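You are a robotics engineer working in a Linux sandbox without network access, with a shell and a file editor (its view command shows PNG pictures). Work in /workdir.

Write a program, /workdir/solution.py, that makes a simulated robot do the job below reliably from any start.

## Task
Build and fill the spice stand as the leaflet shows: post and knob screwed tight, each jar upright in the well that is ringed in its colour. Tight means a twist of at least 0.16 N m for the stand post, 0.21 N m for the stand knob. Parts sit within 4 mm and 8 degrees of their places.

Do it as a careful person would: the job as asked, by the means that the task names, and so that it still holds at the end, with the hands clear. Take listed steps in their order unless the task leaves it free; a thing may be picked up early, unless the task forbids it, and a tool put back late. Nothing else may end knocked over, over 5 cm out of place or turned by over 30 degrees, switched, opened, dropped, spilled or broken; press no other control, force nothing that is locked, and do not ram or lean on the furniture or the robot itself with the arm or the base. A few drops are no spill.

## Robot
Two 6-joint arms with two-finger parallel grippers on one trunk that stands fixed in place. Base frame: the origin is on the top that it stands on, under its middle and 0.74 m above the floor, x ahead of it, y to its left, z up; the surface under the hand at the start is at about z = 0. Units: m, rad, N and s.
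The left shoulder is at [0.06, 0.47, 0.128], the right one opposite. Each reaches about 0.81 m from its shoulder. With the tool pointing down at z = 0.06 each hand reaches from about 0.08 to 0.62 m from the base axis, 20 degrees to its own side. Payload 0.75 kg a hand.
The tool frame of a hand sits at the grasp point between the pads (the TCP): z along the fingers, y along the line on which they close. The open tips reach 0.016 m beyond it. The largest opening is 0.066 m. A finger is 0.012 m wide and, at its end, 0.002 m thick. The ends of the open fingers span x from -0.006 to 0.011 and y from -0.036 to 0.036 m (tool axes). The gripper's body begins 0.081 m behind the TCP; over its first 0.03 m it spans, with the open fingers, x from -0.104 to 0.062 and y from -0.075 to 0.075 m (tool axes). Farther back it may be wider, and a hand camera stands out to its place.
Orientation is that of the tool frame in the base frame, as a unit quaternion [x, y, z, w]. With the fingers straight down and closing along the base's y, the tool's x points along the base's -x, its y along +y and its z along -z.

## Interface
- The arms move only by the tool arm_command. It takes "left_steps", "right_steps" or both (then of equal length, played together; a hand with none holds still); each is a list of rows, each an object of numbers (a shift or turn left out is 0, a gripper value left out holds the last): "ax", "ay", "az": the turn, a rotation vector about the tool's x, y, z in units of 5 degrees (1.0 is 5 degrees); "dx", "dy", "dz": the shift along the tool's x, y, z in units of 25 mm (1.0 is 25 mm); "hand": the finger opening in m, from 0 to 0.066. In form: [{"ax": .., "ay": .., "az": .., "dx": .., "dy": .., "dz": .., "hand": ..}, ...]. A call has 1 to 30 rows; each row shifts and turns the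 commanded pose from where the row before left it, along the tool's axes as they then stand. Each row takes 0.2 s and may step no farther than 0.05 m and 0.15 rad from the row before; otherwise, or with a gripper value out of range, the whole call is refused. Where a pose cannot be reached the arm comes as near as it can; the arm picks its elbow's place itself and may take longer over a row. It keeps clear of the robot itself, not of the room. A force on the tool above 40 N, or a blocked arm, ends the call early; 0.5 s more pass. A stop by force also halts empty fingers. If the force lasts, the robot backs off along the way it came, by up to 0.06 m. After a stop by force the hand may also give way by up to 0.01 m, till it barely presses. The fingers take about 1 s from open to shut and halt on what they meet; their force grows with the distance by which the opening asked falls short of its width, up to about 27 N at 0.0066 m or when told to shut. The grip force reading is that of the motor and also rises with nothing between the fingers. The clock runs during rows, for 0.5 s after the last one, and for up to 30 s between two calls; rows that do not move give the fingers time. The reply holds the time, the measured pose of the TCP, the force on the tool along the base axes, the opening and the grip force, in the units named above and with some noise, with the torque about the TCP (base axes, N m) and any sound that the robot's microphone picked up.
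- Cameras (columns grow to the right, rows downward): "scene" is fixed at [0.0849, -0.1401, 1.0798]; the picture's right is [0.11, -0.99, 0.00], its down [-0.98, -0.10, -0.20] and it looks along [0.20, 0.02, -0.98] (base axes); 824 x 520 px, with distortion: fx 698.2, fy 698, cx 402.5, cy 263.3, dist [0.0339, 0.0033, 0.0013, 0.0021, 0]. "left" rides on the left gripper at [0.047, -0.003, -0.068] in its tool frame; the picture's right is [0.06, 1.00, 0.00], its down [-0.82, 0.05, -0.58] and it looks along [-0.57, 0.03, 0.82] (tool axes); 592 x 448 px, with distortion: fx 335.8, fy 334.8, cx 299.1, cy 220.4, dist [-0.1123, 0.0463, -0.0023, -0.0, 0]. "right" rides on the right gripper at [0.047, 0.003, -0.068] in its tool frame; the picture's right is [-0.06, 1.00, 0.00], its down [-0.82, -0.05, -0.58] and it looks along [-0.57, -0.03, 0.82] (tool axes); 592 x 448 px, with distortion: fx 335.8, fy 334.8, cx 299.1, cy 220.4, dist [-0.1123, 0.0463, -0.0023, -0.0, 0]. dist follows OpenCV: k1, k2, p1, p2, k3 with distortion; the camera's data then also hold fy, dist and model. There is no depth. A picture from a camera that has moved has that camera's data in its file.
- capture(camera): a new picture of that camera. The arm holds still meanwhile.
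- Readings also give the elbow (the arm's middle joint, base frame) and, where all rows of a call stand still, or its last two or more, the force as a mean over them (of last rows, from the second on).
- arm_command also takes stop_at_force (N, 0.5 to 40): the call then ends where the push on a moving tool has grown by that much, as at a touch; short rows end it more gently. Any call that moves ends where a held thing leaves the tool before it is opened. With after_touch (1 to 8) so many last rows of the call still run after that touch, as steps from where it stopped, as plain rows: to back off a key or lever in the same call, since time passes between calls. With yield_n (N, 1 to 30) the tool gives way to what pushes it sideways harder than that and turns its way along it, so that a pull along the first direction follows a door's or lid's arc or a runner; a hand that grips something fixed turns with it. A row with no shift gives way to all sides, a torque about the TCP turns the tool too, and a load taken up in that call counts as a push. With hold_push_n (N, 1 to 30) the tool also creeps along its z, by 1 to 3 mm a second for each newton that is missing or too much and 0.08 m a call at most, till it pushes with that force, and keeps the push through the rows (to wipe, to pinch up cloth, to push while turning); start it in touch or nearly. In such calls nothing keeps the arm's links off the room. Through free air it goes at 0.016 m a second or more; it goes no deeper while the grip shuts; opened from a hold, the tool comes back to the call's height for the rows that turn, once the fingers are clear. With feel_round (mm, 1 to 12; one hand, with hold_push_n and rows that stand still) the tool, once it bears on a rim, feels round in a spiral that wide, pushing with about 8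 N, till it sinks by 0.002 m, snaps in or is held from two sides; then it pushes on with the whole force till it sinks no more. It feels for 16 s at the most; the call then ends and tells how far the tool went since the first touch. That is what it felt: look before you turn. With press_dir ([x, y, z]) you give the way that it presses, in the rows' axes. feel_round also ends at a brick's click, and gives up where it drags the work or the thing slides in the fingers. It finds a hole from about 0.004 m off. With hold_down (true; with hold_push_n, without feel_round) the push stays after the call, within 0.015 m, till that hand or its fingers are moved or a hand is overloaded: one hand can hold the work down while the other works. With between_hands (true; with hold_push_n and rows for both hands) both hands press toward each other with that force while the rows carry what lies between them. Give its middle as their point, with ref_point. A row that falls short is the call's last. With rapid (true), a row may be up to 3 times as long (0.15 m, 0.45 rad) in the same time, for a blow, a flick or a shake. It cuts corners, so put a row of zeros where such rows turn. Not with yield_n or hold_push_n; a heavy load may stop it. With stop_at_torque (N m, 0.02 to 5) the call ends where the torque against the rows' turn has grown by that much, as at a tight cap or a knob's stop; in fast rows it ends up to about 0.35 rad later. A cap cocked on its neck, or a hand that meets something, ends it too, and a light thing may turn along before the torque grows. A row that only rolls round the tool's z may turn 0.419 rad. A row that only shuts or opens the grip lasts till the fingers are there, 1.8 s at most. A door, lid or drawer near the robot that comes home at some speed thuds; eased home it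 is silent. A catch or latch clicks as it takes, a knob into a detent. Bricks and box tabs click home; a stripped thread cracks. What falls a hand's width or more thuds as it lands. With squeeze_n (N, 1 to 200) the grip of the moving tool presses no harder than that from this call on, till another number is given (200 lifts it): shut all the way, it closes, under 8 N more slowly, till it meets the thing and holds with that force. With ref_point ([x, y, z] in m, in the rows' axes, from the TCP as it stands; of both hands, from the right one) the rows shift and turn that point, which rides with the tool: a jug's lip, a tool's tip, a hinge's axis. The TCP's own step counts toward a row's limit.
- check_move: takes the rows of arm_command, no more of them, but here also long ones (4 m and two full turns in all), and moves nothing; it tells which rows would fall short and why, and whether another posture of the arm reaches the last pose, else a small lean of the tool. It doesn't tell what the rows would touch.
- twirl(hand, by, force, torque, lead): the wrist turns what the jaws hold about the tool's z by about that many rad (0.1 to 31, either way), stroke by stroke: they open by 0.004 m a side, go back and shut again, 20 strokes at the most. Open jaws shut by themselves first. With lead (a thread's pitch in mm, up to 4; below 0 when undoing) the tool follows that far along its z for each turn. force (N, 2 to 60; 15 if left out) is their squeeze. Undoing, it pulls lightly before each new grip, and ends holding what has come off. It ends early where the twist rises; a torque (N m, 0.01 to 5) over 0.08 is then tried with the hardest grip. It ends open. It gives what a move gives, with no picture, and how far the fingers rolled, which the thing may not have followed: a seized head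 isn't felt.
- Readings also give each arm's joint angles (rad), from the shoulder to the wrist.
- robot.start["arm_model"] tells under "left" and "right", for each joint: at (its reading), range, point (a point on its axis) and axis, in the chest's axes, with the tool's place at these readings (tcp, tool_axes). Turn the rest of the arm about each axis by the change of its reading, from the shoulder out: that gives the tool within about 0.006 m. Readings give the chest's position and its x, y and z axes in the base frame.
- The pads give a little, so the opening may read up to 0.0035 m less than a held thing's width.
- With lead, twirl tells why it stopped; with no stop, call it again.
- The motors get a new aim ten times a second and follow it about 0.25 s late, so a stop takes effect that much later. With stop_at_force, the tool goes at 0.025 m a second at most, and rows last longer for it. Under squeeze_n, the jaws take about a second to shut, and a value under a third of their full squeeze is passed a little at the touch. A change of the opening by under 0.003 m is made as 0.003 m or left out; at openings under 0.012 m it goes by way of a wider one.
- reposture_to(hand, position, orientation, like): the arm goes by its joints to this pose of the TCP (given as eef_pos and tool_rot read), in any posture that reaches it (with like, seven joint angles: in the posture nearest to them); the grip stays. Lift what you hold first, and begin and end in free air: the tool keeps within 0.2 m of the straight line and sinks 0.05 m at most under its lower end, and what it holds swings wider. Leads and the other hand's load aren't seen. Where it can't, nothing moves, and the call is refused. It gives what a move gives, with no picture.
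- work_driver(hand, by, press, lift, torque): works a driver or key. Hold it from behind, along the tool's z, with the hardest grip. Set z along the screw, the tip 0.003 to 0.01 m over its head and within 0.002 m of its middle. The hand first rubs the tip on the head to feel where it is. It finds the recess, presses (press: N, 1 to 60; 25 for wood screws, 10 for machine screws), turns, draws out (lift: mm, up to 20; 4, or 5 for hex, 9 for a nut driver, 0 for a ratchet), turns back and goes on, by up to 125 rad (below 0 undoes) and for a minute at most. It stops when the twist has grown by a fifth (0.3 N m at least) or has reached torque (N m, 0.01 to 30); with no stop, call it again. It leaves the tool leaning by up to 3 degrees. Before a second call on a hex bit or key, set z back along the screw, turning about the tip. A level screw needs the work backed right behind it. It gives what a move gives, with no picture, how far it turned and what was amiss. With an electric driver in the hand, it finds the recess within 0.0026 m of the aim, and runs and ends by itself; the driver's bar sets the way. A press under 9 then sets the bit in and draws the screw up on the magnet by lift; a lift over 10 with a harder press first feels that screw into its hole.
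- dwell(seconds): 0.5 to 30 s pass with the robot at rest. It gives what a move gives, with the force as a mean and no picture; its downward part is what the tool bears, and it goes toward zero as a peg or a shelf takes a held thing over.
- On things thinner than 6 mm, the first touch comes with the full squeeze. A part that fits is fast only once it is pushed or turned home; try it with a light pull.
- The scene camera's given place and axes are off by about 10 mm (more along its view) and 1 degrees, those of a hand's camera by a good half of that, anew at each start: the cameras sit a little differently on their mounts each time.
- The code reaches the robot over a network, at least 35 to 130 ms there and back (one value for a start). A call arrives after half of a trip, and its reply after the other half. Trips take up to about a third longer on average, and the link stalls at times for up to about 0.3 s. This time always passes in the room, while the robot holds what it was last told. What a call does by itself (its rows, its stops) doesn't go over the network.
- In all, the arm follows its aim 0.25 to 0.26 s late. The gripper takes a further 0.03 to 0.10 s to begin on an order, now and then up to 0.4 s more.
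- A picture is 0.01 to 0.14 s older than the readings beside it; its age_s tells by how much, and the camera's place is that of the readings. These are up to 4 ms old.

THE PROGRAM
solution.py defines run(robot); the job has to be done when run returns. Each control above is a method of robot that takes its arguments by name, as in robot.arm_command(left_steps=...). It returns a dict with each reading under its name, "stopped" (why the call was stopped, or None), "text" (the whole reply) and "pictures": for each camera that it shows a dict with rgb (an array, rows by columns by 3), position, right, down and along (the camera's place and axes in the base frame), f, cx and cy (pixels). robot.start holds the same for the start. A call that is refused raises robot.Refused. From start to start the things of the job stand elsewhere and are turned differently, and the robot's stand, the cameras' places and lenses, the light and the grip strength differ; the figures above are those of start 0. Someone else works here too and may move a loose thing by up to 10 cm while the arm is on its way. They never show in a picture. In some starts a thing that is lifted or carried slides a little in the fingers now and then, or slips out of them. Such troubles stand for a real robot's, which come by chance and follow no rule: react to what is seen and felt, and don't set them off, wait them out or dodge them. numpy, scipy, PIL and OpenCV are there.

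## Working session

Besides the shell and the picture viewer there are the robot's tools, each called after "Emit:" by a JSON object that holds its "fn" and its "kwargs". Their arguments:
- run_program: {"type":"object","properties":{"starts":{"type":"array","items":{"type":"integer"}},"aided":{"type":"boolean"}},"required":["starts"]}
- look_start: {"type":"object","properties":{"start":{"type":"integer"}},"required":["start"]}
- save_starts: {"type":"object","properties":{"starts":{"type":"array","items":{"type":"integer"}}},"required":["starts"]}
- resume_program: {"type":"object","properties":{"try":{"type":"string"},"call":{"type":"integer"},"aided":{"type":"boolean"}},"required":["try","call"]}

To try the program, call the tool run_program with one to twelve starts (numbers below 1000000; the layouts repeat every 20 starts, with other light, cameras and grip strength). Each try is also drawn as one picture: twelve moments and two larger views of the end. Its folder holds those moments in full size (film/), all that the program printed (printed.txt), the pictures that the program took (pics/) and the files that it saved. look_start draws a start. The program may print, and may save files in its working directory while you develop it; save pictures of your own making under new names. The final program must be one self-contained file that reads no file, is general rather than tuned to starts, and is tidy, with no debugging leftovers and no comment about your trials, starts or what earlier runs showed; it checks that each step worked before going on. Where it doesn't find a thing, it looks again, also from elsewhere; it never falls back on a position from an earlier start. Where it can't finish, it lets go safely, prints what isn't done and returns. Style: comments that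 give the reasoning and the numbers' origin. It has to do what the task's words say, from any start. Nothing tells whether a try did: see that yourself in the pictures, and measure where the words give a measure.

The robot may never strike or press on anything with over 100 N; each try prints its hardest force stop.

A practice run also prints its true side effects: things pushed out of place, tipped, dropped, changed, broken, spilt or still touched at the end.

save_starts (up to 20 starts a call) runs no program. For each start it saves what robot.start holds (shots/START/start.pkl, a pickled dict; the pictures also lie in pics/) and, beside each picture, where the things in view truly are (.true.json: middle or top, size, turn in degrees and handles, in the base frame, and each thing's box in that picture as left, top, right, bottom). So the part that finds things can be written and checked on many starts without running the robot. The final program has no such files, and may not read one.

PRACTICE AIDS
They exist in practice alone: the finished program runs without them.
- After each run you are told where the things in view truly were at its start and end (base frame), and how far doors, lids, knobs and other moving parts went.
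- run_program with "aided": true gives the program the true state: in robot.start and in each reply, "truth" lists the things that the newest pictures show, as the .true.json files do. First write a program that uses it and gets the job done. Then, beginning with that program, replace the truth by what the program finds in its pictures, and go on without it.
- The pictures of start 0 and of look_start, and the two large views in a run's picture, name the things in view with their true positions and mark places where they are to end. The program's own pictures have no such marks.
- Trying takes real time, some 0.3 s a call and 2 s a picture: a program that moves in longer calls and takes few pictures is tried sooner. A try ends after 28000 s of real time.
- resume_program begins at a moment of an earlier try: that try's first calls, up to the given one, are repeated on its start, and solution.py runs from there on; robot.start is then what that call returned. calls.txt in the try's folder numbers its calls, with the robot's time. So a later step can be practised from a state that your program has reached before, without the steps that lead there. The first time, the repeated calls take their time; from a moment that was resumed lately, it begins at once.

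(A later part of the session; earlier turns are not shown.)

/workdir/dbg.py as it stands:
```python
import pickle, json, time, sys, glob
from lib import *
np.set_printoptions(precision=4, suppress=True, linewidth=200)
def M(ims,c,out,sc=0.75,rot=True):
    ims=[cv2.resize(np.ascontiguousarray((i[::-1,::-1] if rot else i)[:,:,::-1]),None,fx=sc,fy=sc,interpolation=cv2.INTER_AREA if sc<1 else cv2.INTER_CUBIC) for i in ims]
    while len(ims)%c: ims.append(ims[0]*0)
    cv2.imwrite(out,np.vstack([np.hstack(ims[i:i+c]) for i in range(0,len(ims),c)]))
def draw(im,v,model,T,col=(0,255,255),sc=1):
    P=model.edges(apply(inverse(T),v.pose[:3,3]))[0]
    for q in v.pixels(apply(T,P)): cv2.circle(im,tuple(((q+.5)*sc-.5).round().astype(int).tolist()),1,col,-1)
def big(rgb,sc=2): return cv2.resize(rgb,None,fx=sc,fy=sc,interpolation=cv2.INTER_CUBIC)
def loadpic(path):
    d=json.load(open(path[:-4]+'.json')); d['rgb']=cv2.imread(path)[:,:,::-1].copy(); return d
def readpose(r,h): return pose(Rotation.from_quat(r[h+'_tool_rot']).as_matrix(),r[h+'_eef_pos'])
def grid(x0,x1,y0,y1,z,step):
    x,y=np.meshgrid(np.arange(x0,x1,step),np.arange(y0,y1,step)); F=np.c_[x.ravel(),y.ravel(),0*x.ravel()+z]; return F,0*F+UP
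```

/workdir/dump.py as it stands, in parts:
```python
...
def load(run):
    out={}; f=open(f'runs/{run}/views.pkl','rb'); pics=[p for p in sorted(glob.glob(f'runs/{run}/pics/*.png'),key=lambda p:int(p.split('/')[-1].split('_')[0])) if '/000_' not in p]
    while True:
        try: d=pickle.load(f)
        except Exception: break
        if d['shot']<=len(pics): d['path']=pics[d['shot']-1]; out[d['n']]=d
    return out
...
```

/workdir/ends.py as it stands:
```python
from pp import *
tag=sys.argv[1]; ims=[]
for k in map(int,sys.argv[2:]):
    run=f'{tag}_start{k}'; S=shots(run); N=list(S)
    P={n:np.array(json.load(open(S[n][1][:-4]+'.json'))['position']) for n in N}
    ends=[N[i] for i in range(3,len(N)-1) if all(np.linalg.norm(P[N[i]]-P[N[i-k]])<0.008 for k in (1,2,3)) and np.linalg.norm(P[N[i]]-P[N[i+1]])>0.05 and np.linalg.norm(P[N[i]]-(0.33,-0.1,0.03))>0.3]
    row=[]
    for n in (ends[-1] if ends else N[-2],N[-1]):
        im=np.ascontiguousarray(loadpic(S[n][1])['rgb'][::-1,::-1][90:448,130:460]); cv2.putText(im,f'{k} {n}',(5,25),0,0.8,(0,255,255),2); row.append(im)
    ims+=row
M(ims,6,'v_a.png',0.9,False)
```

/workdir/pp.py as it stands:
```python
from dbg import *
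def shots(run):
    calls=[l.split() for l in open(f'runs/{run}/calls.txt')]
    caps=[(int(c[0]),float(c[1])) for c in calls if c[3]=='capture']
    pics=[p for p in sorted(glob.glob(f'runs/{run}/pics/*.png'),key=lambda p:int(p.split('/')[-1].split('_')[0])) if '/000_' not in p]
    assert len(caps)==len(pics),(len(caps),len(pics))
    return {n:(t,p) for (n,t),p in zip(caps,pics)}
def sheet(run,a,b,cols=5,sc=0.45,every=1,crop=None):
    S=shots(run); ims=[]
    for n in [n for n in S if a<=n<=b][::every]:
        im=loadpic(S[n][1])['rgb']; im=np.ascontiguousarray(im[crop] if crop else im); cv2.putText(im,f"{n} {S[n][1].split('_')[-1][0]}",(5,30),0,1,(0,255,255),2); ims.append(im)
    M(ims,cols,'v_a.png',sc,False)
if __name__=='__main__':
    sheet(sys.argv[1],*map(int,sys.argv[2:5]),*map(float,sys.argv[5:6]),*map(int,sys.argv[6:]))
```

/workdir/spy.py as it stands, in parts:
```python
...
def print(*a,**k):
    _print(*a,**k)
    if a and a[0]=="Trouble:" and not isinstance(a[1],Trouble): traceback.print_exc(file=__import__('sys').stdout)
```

View /workdir/v_a.png

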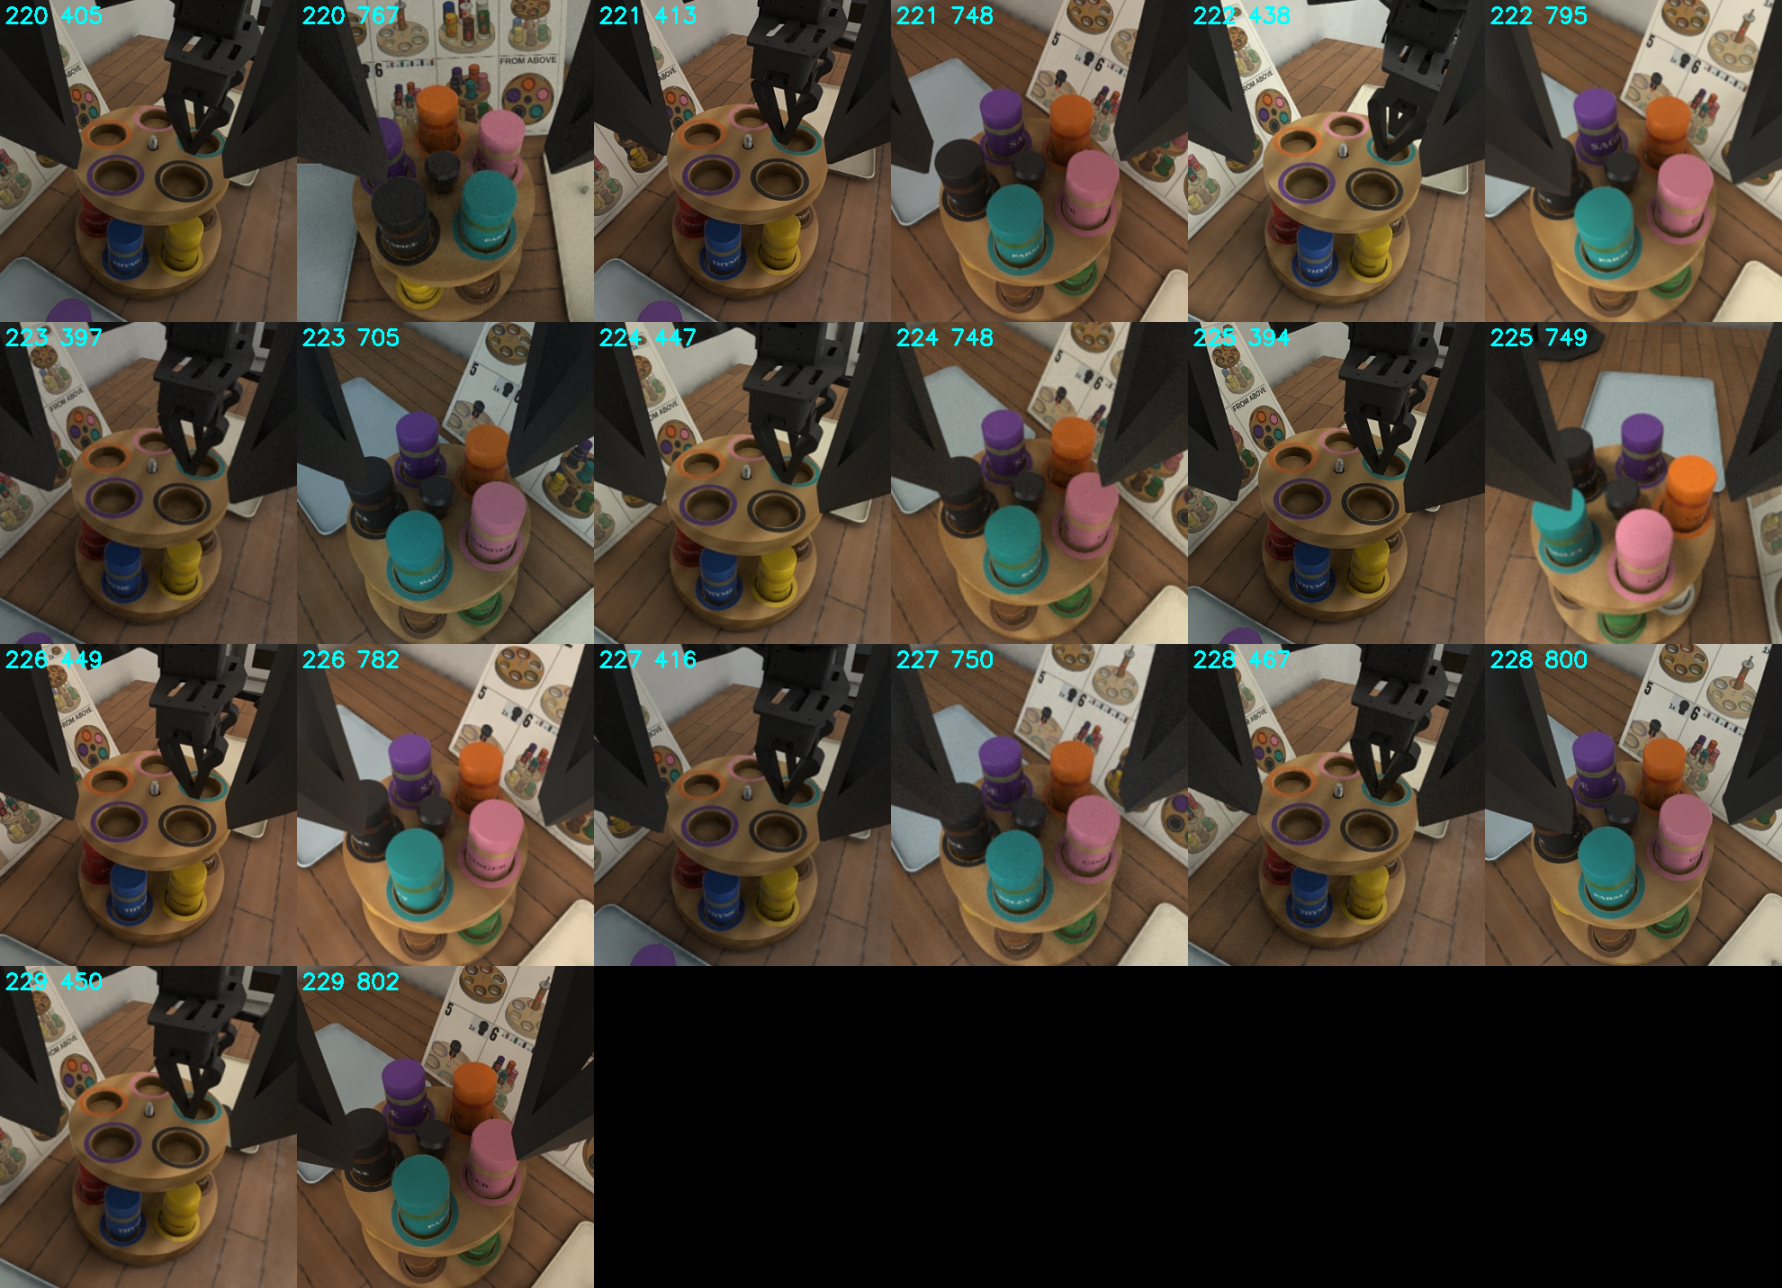

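View /workdir/runs/040_start223/film.png

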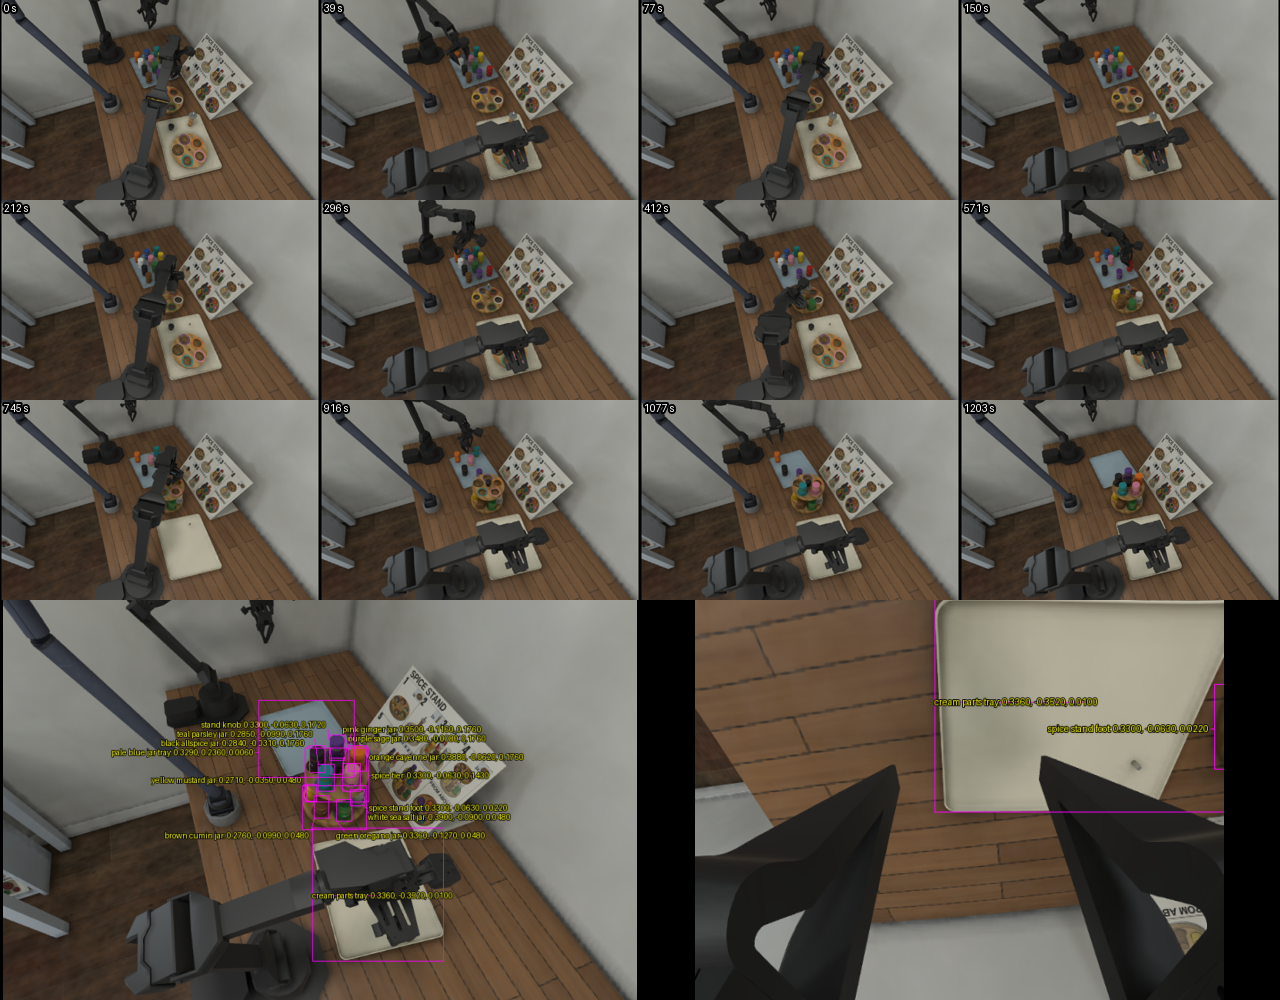

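Emit:
{"fn": "run_program", "kwargs": {"starts": [230,231,232,233,234,235,236,237,238,239], "aided": false}}

```text
start 230: the program ran to its end; ended at 1631 s after 914 calls; force stops 0; side effects: none; picture: runs/041_start230/film.png
truly, at the start (base frame, m): spice stand foot middle [0.332, -0.112, 0.022], turned -86.0 degrees; spice tier middle [0.349, -0.449, 0.014], turned -65.0 degrees; green oregano jar middle [0.305, 0.168, 0.042], turned 3.0 degrees; white sea salt jar middle [0.22, 0.228, 0.042], turned 10.0 degrees; red paprika jar middle [0.39, 0.108, 0.042], turned 17.0 degrees; blue thyme jar middle [0.283, 0.31, 0.042], turned 24.0 degrees; yellow mustard jar middle [0.368, 0.251, 0.042], turned 3.0 degrees; brown cumin jar middle [0.242, 0.086, 0.042], turned 10.0 degrees; orange cayenne jar middle [0.209, 0.299, 0.042], turned 17.0 degrees; purple sage jar middle [0.316, 0.097, 0.042], turned 24.0 degrees; black allspice jar middle [0.231, 0.157, 0.042], turned 3.0 degrees; teal parsley jar middle [0.357, 0.322, 0.042], turned 10.0 degrees; pink ginger jar middle [0.294, 0.239, 0.042], turned 17.0 degrees; stand post middle [0.403, -0.309, 0.074], turned -90.0 degrees; stand knob middle [0.293, -0.309, 0.023], turned -90.0 degrees; pale blue jar tray middle [0.299, 0.204, 0.006], turned -81.0 degrees
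truly, at the end (base frame, m): spice stand foot middle [0.331, -0.112, 0.022], turned -86.0 degrees; spice tier middle [0.331, -0.112, 0.143], turned -85.0 degrees; green oregano jar middle [0.337, -0.177, 0.048], turned -57.0 degrees; white sea salt jar middle [0.391, -0.14, 0.048], turned -129.0 degrees; blue thyme jar middle [0.328, -0.047, 0.048], turned -66.0 degrees; yellow mustard jar middle [0.272, -0.082, 0.048], turned -28.0 degrees; brown cumin jar middle [0.278, -0.148, 0.048], turned -29.0 degrees; orange cayenne jar middle [0.389, -0.108, 0.176], turned 1.0 degrees; purple sage jar middle [0.344, -0.058, 0.176], turned -21.0 degrees; black allspice jar middle [0.282, -0.084, 0.176], turned -12.0 degrees; teal parsley jar middle [0.288, -0.148, 0.176], turned -105.0 degrees; pink ginger jar middle [0.354, -0.164, 0.176], turned -25.0 degrees; stand knob middle [0.331, -0.112, 0.172], turned -93.0 degrees; cream parts tray middle [0.349, -0.409, 0.01], turned -90.0 degrees; pale blue jar tray middle [0.299, 0.204, 0.006], turned -81.0 degrees
Trouble: the left arm was stopped on its way: stopped in row 1 (left hand): the held thing left the tool; the commanded pose is now the measured one
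Trouble: not where expected: white jar
Trouble: the left hand has no room for the white jar
The stand is built and filled.

start 231: the program ran to its end; ended at 1316 s after 767 calls; force stops 0; side effects: none; picture: runs/041_start231/film.png
truly, at the start (base frame, m): spice stand foot middle [0.332, -0.112, 0.022], turned -86.0 degrees; spice tier middle [0.342, -0.442, 0.014], turned -59.0 degrees; green oregano jar middle [0.337, 0.128, 0.042], turned -6.0 degrees; white sea salt jar middle [0.262, 0.2, 0.042], turned 1.0 degrees; red paprika jar middle [0.412, 0.055, 0.042], turned 8.0 degrees; blue thyme jar middle [0.337, 0.272, 0.042], turned 15.0 degrees; yellow mustard jar middle [0.412, 0.199, 0.042], turned -6.0 degrees; brown cumin jar middle [0.262, 0.056, 0.042], turned 1.0 degrees; orange cayenne jar middle [0.262, 0.272, 0.042], turned 8.0 degrees; purple sage jar middle [0.337, 0.056, 0.042], turned 15.0 degrees; black allspice jar middle [0.262, 0.128, 0.042], turned -6.0 degrees; teal parsley jar middle [0.412, 0.271, 0.042], turned 1.0 degrees; pink ginger jar middle [0.337, 0.2, 0.042], turned 8.0 degrees; stand post middle [0.383, -0.297, 0.074], turned -84.0 degrees; pale blue jar tray middle [0.337, 0.164, 0.006], turned -90.0 degrees; spice leaflet middle [0.598, -0.019, 0.133], turned -88.0 degrees
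truly, at the end (base frame, m): spice stand foot middle [0.328, -0.112, 0.022], turned -84.0 degrees; spice tier middle [0.328, -0.113, 0.143], turned -84.0 degrees; green oregano jar middle [0.336, -0.177, 0.048], turned -94.0 degrees; white sea salt jar middle [0.389, -0.139, 0.048], turned 77.0 degrees; yellow mustard jar middle [0.269, -0.087, 0.048], turned 26.0 degrees; brown cumin jar middle [0.275, -0.15, 0.048], turned -42.0 degrees; orange cayenne jar middle [0.386, -0.105, 0.176], turned -52.0 degrees; purple sage jar middle [0.338, -0.057, 0.176], turned -14.0 degrees; black allspice jar middle [0.279, -0.085, 0.176], turned -20.0 degrees; teal parsley jar middle [0.287, -0.15, 0.176], turned -89.0 degrees; pink ginger jar middle [0.352, -0.164, 0.176], turned -37.0 degrees; stand knob middle [0.328, -0.112, 0.172], turned -87.0 degrees; cream parts tray middle [0.338, -0.402, 0.01], turned -84.0 degrees; pale blue jar tray middle [0.337, 0.163, 0.006], turned -90.0 degrees
The stand is built and filled.

start 232: the program ran to its end; ended at 1276 s after 782 calls; force stops 0; side effects: none; picture: runs/041_start232/film.png
truly, at the start (base frame, m): spice stand foot middle [0.332, -0.112, 0.022], turned -86.0 degrees; spice tier middle [0.335, -0.437, 0.014], turned -67.0 degrees; green oregano jar middle [0.329, 0.149, 0.042], turned -1.0 degrees; white sea salt jar middle [0.248, 0.214, 0.042], turned 6.0 degrees; red paprika jar middle [0.41, 0.084, 0.042], turned 13.0 degrees; blue thyme jar middle [0.317, 0.292, 0.042], turned 20.0 degrees; yellow mustard jar middle [0.398, 0.227, 0.042], turned -1.0 degrees; brown cumin jar middle [0.261, 0.071, 0.042], turned 6.0 degrees; orange cayenne jar middle [0.242, 0.286, 0.042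], turned 13.0 degrees; purple sage jar middle [0.336, 0.077, 0.042], turned 20.0 degrees; black allspice jar middle [0.255, 0.142, 0.042], turned -1.0 degrees; teal parsley jar middle [0.392, 0.299, 0.042], turned 6.0 degrees; pink ginger jar middle [0.323, 0.221, 0.042], turned 13.0 degrees; stand post middle [0.395, -0.299, 0.074], turned -92.0 degrees; stand knob middle [0.285, -0.295, 0.023], turned -92.0 degrees; pale blue jar tray middle [0.326, 0.185, 0.006], turned -85.0 degrees
truly, at the end (base frame, m): spice stand foot middle [0.326, -0.114, 0.022], turned -83.0 degrees; spice tier middle [0.326, -0.114, 0.143], turned -82.0 degrees; green oregano jar middle [0.335, -0.178, 0.048], turned -161.0 degrees; white sea salt jar middle [0.386, -0.139, 0.048], turned 40.0 degrees; blue thyme jar middle [0.318, -0.05, 0.048], turned -36.0 degrees; yellow mustard jar middle [0.266, -0.089, 0.048], turned -102.0 degrees; brown cumin jar middle [0.275, -0.153, 0.048], turned -35.0 degrees; orange cayenne jar middle [0.383, -0.105, 0.176], turned -46.0 degrees; purple sage jar middle [0.336, -0.058, 0.176], turned -24.0 degrees; black allspice jar middle [0.275, -0.088, 0.176], turned -16.0 degrees; teal parsley jar middle [0.286, -0.152, 0.176], turned -69.0 degrees; pink ginger jar middle [0.35, -0.165, 0.176], turned -31.0 degrees; stand knob middle [0.326, -0.114, 0.172], turned -92.0 degrees; cream parts tray middle [0.336, -0.397, 0.01], turned -92.0 degrees; pale blue jar tray middle [0.326, 0.185, 0.006], turned -85.0 degrees
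The stand is built and filled.

start 233: the program ran to its end; ended at 1199 s after 740 calls; force stops 0; side effects: none; picture: runs/041_start233/film.png
truly, at the start (base frame, m): spice stand foot middle [0.346, -0.062, 0.022], turned -88.0 degrees; spice tier middle [0.346, -0.396, 0.014], turned -64.0 degrees; green oregano jar middle [0.32, 0.219, 0.042], turned -8.0 degrees; white sea salt jar middle [0.247, 0.293, 0.042], turned -1.0 degrees; red paprika jar middle [0.393, 0.144, 0.042], turned 6.0 degrees; blue thyme jar middle [0.324, 0.363, 0.042], turned 13.0 degrees; yellow mustard jar middle [0.397, 0.288, 0.042], turned -8.0 degrees; brown cumin jar middle [0.243, 0.149, 0.042], turned -1.0 degrees; orange cayenne jar middle [0.249, 0.365, 0.042], turned 6.0 degrees; purple sage jar middle [0.318, 0.147, 0.042], turned 13.0 degrees; black allspice jar middle [0.245, 0.221, 0.042], turned -8.0 degrees; teal parsley jar middle [0.399, 0.36, 0.042], turned -1.0 degrees; pink ginger jar middle [0.322, 0.291, 0.042], turned 6.0 degrees; stand post middle [0.399, -0.255, 0.074], turned -89.0 degrees; stand knob middle [0.289, -0.256, 0.023], turned -89.0 degrees; pale blue jar tray middle [0.321, 0.255, 0.006], turned -92.0 degrees
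truly, at the end (base frame, m): spice stand foot middle [0.347, -0.064, 0.022], turned -89.0 degrees; spice tier middle [0.346, -0.064, 0.143], turned -90.0 degrees; yellow mustard jar middle [0.289, -0.032, 0.048], turned -26.0 degrees; brown cumin jar middle [0.291, -0.097, 0.048], turned -46.0 degrees; orange cayenne jar middle [0.403, -0.063, 0.176], turned -65.0 degrees; purple sage jar middle [0.364, -0.01, 0.176], turned -46.0 degrees; black allspice jar middle [0.3, -0.031, 0.176], turned -7.0 degrees; teal parsley jar middle [0.301, -0.096, 0.176], turned -34.0 degrees; pink ginger jar middle [0.364, -0.117, 0.176], turned 50.0 degrees; stand knob middle [0.347, -0.064, 0.172], turned -114.0 degrees; cream parts tray middle [0.346, -0.356, 0.01], turned -89.0 degrees; pale blue jar tray middle [0.321, 0.255, 0.006], turned -92.0 degrees
The stand is built and filled.

start 234: the program ran to its end; ended at 1404 s after 824 calls; force stops 0; side effects: none; picture: runs/041_start234/film.png
truly, at the start (base frame, m): spice stand foot middle [0.332, -0.112, 0.022], turned -86.0 degrees; spice tier middle [0.335, -0.455, 0.014], turned -68.0 degrees; green oregano jar middle [0.32, 0.158, 0.042], turned 4.0 degrees; white sea salt jar middle [0.233, 0.217, 0.042], turned 11.0 degrees; red paprika jar middle [0.406, 0.1, 0.042], turned 18.0 degrees; blue thyme jar middle [0.295, 0.3, 0.042], turned 25.0 degrees; yellow mustard jar middle [0.381, 0.242, 0.042], turned 4.0 degrees; brown cumin jar middle [0.258, 0.075, 0.042], turned 11.0 degrees; orange cayenne jar middle [0.221, 0.287, 0.042], turned 18.0 degrees; purple sage jar middle [0.332, 0.088, 0.042], turned 25.0 degrees; black allspice jar middle [0.246, 0.146, 0.042], turned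 4.0 degrees; teal parsley jar middle [0.369, 0.313, 0.042], turned 11.0 degrees; pink ginger jar middle [0.307, 0.229, 0.042], turned 18.0 degrees; stand post middle [0.396, -0.318, 0.074], turned -93.0 degrees; stand knob middle [0.286, -0.313, 0.023], turned -93.0 degrees; pale blue jar tray middle [0.313, 0.194, 0.006], turned -80.0 degrees
truly, at the end (base frame, m): spice stand foot middle [0.33, -0.112, 0.022], turned -85.0 degrees; spice tier middle [0.329, -0.112, 0.143], turned -87.0 degrees; green oregano jar middle [0.336, -0.177, 0.048], turned -70.0 degrees; white sea salt jar middle [0.389, -0.14, 0.048], turned 56.0 degrees; blue thyme jar middle [0.325, -0.047, 0.048], turned 85.0 degrees; yellow mustard jar middle [0.271, -0.085, 0.048], turned 34.0 degrees; brown cumin jar middle [0.276, -0.149, 0.048], turned -33.0 degrees; orange cayenne jar middle [0.386, -0.108, 0.176], turned -41.0 degrees; purple sage jar middle [0.343, -0.056, 0.176], turned 100.0 degrees; black allspice jar middle [0.281, -0.082, 0.176], turned -73.0 degrees; teal parsley jar middle [0.286, -0.147, 0.176], turned -79.0 degrees; pink ginger jar middle [0.35, -0.164, 0.176], turned -27.0 degrees; stand knob middle [0.33, -0.112, 0.172], turned -99.0 degrees; cream parts tray middle [0.337, -0.415, 0.01], turned -93.0 degrees; pale blue jar tray middle [0.313, 0.194, 0.006], turned -80.0 degrees
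Trouble: not where expected: black jar
Trouble: not where expected: black jar
The stand is built and filled.

start 235: the program ran to its end; ended at 1477 s after 864 calls; force stops 0; side effects: none; picture: runs/041_start235/film.png
truly, at the start (base frame, m): spice stand foot middle [0.332, -0.112, 0.022], turned -86.0 degrees; spice tier middle [0.341, -0.437, 0.014], turned -62.0 degrees; green oregano jar middle [0.324, 0.173, 0.042], turned 0.0 degrees; white sea salt jar middle [0.242, 0.237, 0.042], turned 7.0 degrees; red paprika jar middle [0.405, 0.108, 0.042], turned 14.0 degrees; blue thyme jar middle [0.31, 0.316, 0.042], turned 21.0 degrees; yellow mustard jar middle [0.392, 0.252, 0.042], turned 0.0 degrees; brown cumin jar middle [0.256, 0.094, 0.042], turned 7.0 degrees; orange cayenne jar middle [0.235, 0.309, 0.042], turned 14.0 degrees; purple sage jar middle [0.331, 0.101, 0.042], turned 21.0 degrees; black allspice jar middle [0.249, 0.166, 0.042], turned 0.0 degrees; teal parsley jar middle [0.385, 0.323, 0.042], turned 7.0 degrees; pink ginger jar middle [0.317, 0.245, 0.042], turned 14.0 degrees; stand post middle [0.389, -0.294, 0.074], turned -87.0 degrees; stand knob middle [0.28, -0.299, 0.023], turned -87.0 degrees; pale blue jar tray middle [0.32, 0.209, 0.006], turned -84.0 degrees
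truly, at the end (base frame, m): spice stand foot middle [0.325, -0.113, 0.022], turned -82.0 degrees; spice tier middle [0.324, -0.113, 0.143], turned -81.0 degrees; green oregano jar middle [0.334, -0.178, 0.048], turned -71.0 degrees; white sea salt jar middle [0.385, -0.138, 0.048], turned 76.0 degrees; blue thyme jar middle [0.315, -0.048, 0.048], turned -1.0 degrees; yellow mustard jar middle [0.264, -0.09, 0.048], turned 34.0 degrees; brown cumin jar middle [0.274, -0.153, 0.048], turned -34.0 degrees; orange cayenne jar middle [0.38, -0.103, 0.176], turned -66.0 degrees; purple sage jar middle [0.332, -0.058, 0.176], turned -8.0 degrees; black allspice jar middle [0.274, -0.088, 0.176], turned -15.0 degrees; teal parsley jar middle [0.284, -0.152, 0.176], turned 52.0 degrees; pink ginger jar middle [0.35, -0.163, 0.176], turned -31.0 degrees; stand knob middle [0.325, -0.113, 0.172], turned -101.0 degrees; cream parts tray middle [0.339, -0.397, 0.01], turned -87.0 degrees; pale blue jar tray middle [0.32, 0.209, 0.006], turned -84.0 degrees
Trouble: the left arm was stopped on its way: stopped in row 4 (left hand): the held thing left the tool; the commanded pose is now the measured one
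Trouble: the fingers stand 0 mm apart: they don't hold the orange jar
The stand is built and filled.

start 236: the program ran to its end; ended at 1160 s after 709 calls; force stops 0; side effects: none; picture: runs/041_start236/film.png
truly, at the start (base frame, m): spice stand foot middle [0.332, -0.012, 0.022], turned -86.0 degrees; spice tier middle [0.354, -0.366, 0.014], turned -64.0 degrees; green oregano jar middle [0.337, 0.267, 0.042], turned -6.0 degrees; white sea salt jar middle [0.262, 0.339, 0.042], turned 1.0 degrees; red paprika jar middle [0.412, 0.196, 0.042], turned 8.0 degrees; blue thyme jar middle [0.336, 0.411, 0.042], turned 15.0 degrees; yellow mustard jar middle [0.412, 0.34, 0.042], turned -6.0 degrees; brown cumin jar middle [0.262, 0.195, 0.042], turned 1.0 degrees; orange cayenne jar middle [0.261, 0.411, 0.042], turned 8.0 degrees; purple sage jar middle [0.337, 0.195, 0.042], turned 15.0 degrees; black allspice jar middle [0.262, 0.267, 0.042], turned -6.0 degrees; teal parsley jar middle [0.411, 0.412, 0.042], turned 1.0 degrees; pink ginger jar middle [0.337, 0.339, 0.042], turned 8.0 degrees; stand post middle [0.407, -0.225, 0.074], turned -89.0 degrees; stand knob middle [0.297, -0.227, 0.023], turned -89.0 degrees; pale blue jar tray middle [0.337, 0.303, 0.006], turned -90.0 degrees
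truly, at the end (base frame, m): spice stand foot middle [0.333, -0.016, 0.022], turned -89.0 degrees; spice tier middle [0.332, -0.017, 0.143], turned -90.0 degrees; green oregano jar middle [0.335, -0.081, 0.048], turned -84.0 degrees; yellow mustard jar middle [0.275, 0.014, 0.048], turned -23.0 degrees; brown cumin jar middle [0.278, -0.051, 0.048], turned 43.0 degrees; orange cayenne jar middle [0.39, -0.018, 0.176], turned -8.0 degrees; purple sage jar middle [0.35, 0.036, 0.176], turned -47.0 degrees; black allspice jar middle [0.286, 0.016, 0.176], turned -23.0 degrees; teal parsley jar middle [0.287, -0.05, 0.176], turned -46.0 degrees; pink ginger jar middle [0.35, -0.072, 0.176], turned -24.0 degrees; stand knob middle [0.333, -0.016, 0.172], turned -111.0 degrees; cream parts tray middle [0.354, -0.326, 0.01], turned -89.0 degrees; pale blue jar tray middle [0.337, 0.303, 0.006], turned -90.0 degrees
The stand is built and filled.

start 237: the program ran to its end; ended at 1346 s after 819 calls; force stops 0; side effects: none; picture: runs/041_start237/film.png
truly, at the start (base frame, m): spice stand foot middle [0.338, -0.113, 0.022], turned -86.0 degrees; spice tier middle [0.336, -0.474, 0.014], turned -55.0 degrees; green oregano jar middle [0.345, 0.143, 0.042], turned -7.0 degrees; white sea salt jar middle [0.272, 0.217, 0.042], turned 0.0 degrees; red paprika jar middle [0.418, 0.069, 0.042], turned 7.0 degrees; blue thyme jar middle [0.348, 0.287, 0.042], turned 14.0 degrees; yellow mustard jar middle [0.422, 0.213, 0.042], turned -7.0 degrees; brown cumin jar middle [0.268, 0.073, 0.042], turned 0.0 degrees; orange cayenne jar middle [0.273, 0.289, 0.042], turned 7.0 degrees; purple sage jar middle [0.343, 0.071, 0.042], turned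 14.0 degrees; black allspice jar middle [0.27, 0.145, 0.042], turned -7.0 degrees; teal parsley jar middle [0.423, 0.285, 0.042], turned 0.0 degrees; pink ginger jar middle [0.347, 0.215, 0.042], turned 7.0 degrees; stand post middle [0.367, -0.327, 0.074], turned -80.0 degrees; spice leaflet middle [0.606, -0.105, 0.133], turned -88.0 degrees; pale blue jar tray middle [0.346, 0.179, 0.006], turned -91.0 degrees
truly, at the end (base frame, m): spice stand foot middle [0.335, -0.113, 0.022], turned -84.0 degrees; spice tier middle [0.334, -0.113, 0.143], turned -84.0 degrees; green oregano jar middle [0.342, -0.177, 0.048], turned -51.0 degrees; white sea salt jar middle [0.396, -0.139, 0.048], turned 17.0 degrees; blue thyme jar middle [0.328, -0.047, 0.048], turned -44.0 degrees; yellow mustard jar middle [0.274, -0.087, 0.048], turned -95.0 degrees; brown cumin jar middle [0.282, -0.151, 0.048], turned -28.0 degrees; orange cayenne jar middle [0.392, -0.106, 0.176], turned -126.0 degrees; purple sage jar middle [0.346, -0.056, 0.176], turned -1.0 degrees; black allspice jar middle [0.285, -0.085, 0.176], turned -22.0 degrees; teal parsley jar middle [0.293, -0.15, 0.176], turned 134.0 degrees; pink ginger jar middle [0.358, -0.164, 0.176], turned -98.0 degrees; stand knob middle [0.335, -0.113, 0.172], turned -67.0 degrees; cream parts tray middle [0.33, -0.435, 0.01], turned -80.0 degrees; pale blue jar tray middle [0.345, 0.179, 0.006], turned -91.0 degrees
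The stand is built and filled.

start 238: the program ran to its end; ended at 1280 s after 787 calls; force stops 0; side effects: none; picture: runs/041_start238/film.png
truly, at the start (base frame, m): spice stand foot middle [0.332, -0.112, 0.022], turned -86.0 degrees; spice tier middle [0.341, -0.454, 0.014], turned -65.0 degrees; green oregano jar middle [0.319, 0.174, 0.042], turned -5.0 degrees; white sea salt jar middle [0.242, 0.245, 0.042], turned 2.0 degrees; red paprika jar middle [0.395, 0.104, 0.042], turned 9.0 degrees; blue thyme jar middle [0.316, 0.318, 0.042], turned 16.0 degrees; yellow mustard jar middle [0.392, 0.248, 0.042], turned -5.0 degrees; brown cumin jar middle [0.245, 0.101, 0.042], turned 2.0 degrees; orange cayenne jar middle [0.241, 0.317, 0.042], turned 9.0 degrees; purple sage jar middle [0.32, 0.102, 0.042], turned 16.0 degrees; black allspice jar middle [0.244, 0.173, 0.042], turned -5.0 degrees; teal parsley jar middle [0.391, 0.32, 0.042], turned 2.0 degrees; pink ginger jar middle [0.317, 0.246, 0.042], turned 9.0 degrees; stand post middle [0.395, -0.313, 0.074], turned -90.0 degrees; stand knob middle [0.285, -0.314, 0.023], turned -90.0 degrees; pale blue jar tray middle [0.318, 0.21, 0.006], turned -89.0 degrees
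truly, at the end (base frame, m): spice stand foot middle [0.321, -0.112, 0.022], turned -80.0 degrees; spice tier middle [0.321, -0.113, 0.143], turned -80.0 degrees; green oregano jar middle [0.332, -0.176, 0.048], turned -44.0 degrees; white sea salt jar middle [0.383, -0.134, 0.048], turned 27.0 degrees; blue thyme jar middle [0.309, -0.048, 0.048], turned -23.0 degrees; yellow mustard jar middle [0.26, -0.09, 0.048], turned -15.0 degrees; brown cumin jar middle [0.272, -0.155, 0.048], turned -51.0 degrees; orange cayenne jar middle [0.378, -0.102, 0.176], turned -64.0 degrees; purple sage jar middle [0.329, -0.058, 0.176], turned -14.0 degrees; black allspice jar middle [0.27, -0.089, 0.176], turned -35.0 degrees; teal parsley jar middle [0.282, -0.153, 0.176], turned -87.0 degrees; pink ginger jar middle [0.347, -0.162, 0.176], turned -49.0 degrees; stand knob middle [0.321, -0.112, 0.172], turned -90.0 degrees; cream parts tray middle [0.341, -0.414, 0.01], turned -90.0 degrees; pale blue jar tray middle [0.318, 0.21, 0.006], turned -89.0 degrees
The stand is built and filled.

start 239: the program ran to its end; ended at 1149 s after 726 calls; force stops 0; side effects: none; picture: runs/041_start239/film.png
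truly, at the start (base frame, m): spice stand foot middle [0.332, -0.012, 0.022], turned -86.0 degrees; spice tier middle [0.348, -0.341, 0.014], turned -61.0 degrees; green oregano jar middle [0.33, 0.262, 0.042], turned 1.0 degrees; white sea salt jar middle [0.248, 0.325, 0.042], turned 8.0 degrees; red paprika jar middle [0.413, 0.199, 0.042], turned 15.0 degrees; blue thyme jar middle [0.314, 0.405, 0.042], turned 22.0 degrees; yellow mustard jar middle [0.397, 0.342, 0.042], turned 1.0 degrees; brown cumin jar middle [0.264, 0.182, 0.042], turned 8.0 degrees; orange cayenne jar middle [0.239, 0.396, 0.042], turned 15.0 degrees; purple sage jar middle [0.339, 0.19, 0.042], turned 22.0 degrees; black allspice jar middle [0.256, 0.253, 0.042], turned 1.0 degrees; teal parsley jar middle [0.388, 0.414, 0.042], turned 8.0 degrees; pink ginger jar middle [0.322, 0.333, 0.042], turned 15.0 degrees; stand post middle [0.392, -0.197, 0.074], turned -86.0 degrees; stand knob middle [0.282, -0.205, 0.023], turned -86.0 degrees; pale blue jar tray middle [0.326, 0.298, 0.006], turned -83.0 degrees
truly, at the end (base frame, m): spice stand foot middle [0.328, -0.019, 0.022], turned -85.0 degrees; spice tier middle [0.328, -0.019, 0.143], turned -83.0 degrees; blue thyme jar middle [0.323, 0.046, 0.048], turned -37.0 degrees; yellow mustard jar middle [0.269, 0.009, 0.048], turned -14.0 degrees; brown cumin jar middle [0.275, -0.056, 0.048], turned 53.0 degrees; orange cayenne jar middle [0.386, -0.012, 0.176], turned 13.0 degrees; purple sage jar middle [0.339, 0.036, 0.176], turned -25.0 degrees; black allspice jar middle [0.278, 0.007, 0.176], turned -16.0 degrees; teal parsley jar middle [0.287, -0.059, 0.176], turned -54.0 degrees; pink ginger jar middle [0.353, -0.072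, 0.176], turned -17.0 degrees; stand knob middle [0.328, -0.019, 0.172], turned -73.0 degrees; pale blue jar tray middle [0.326, 0.298, 0.006], turned -83.0 degrees; cream parts tray middle [0.345, -0.301, 0.01], turned -86.0 degrees
The stand is built and filled.
```

```bash
cd /workdir && python3 ends.py 041 $(seq 230 239); cmp solution.py sol_040.py && echo same; rm -rf src_e; cp -r src src_e
```

```text
same
```

View /workdir/v_a.png

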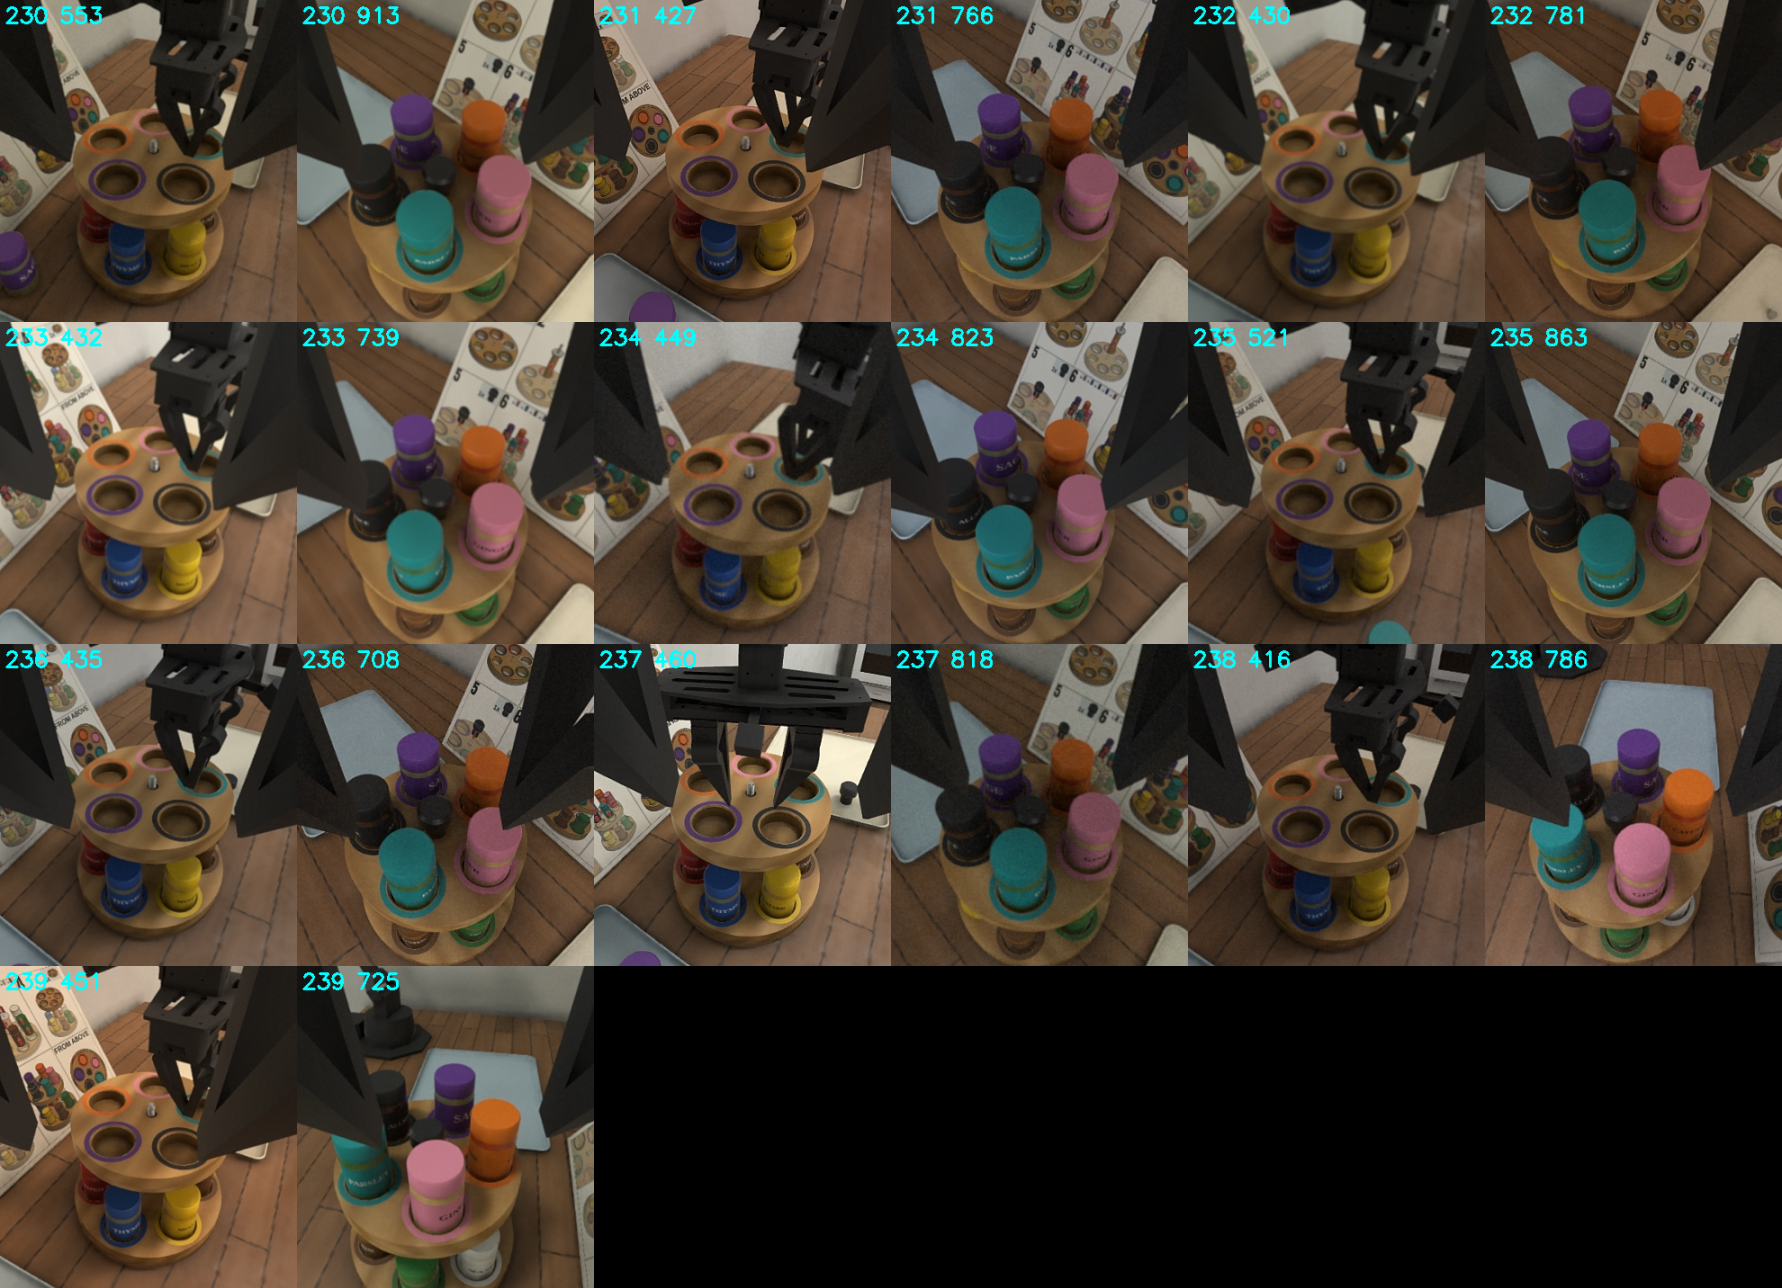

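```bash
cd /workdir && cat > t57.py <<'E'
from pp import *
ims=[]
def add(run,n,crop=True):
    S=shots(run); im=loadpic(S[n][1])['rgb'][::-1,::-1]
    im=np.ascontiguousarray(cv2.resize(im,(444,336))); cv2.putText(im,f'{run[-3:]} {n}',(5,25),0,0.8,(0,255,255),2); ims.append(im)
for run in ('040_start224','041_start233','041_start236','041_start239'):
    S=shots(run); N=list(S)
    P={n:np.array(json.load(open(S[n][1][:-4]+'.json'))['position']) for n in N}
    e=[N[i] for i in range(3,len(N)-1) if all(np.linalg.norm(P[N[i]]-P[N[i-k]])<0.008 for k in (1,2,3)) and np.linalg.norm(P[N[i]]-P[N[i+1]])>0.05 and np.linalg.norm(P[N[i]]-(0.33,-0.1,0.03))>0.3][-1]
    add(run,[n for n in N if e-60<n<=e and np.linalg.norm(P[n]-P[e])<0.02][0])
for run in ('040_start223','041_start230','041_start235'):
    S=shots(run); calls=[l.split() for l in open(f'runs/{run}/calls.txt')]
    d=[int(c[0]) for c in calls if c[3]=='dwell'][::2]; print(run,d)
    for k in (d if '235' in run else d[:1]):
        add(run,max(n for n in S if n<k)); add(run,min(n for n in S if n>k))
M(ims,4,'v_a.png',0.9,False)
E
python3 t57.py
```

```text
040_start223 [590]
041_start230 [302, 343, 360]
041_start235 [373, 763]
```

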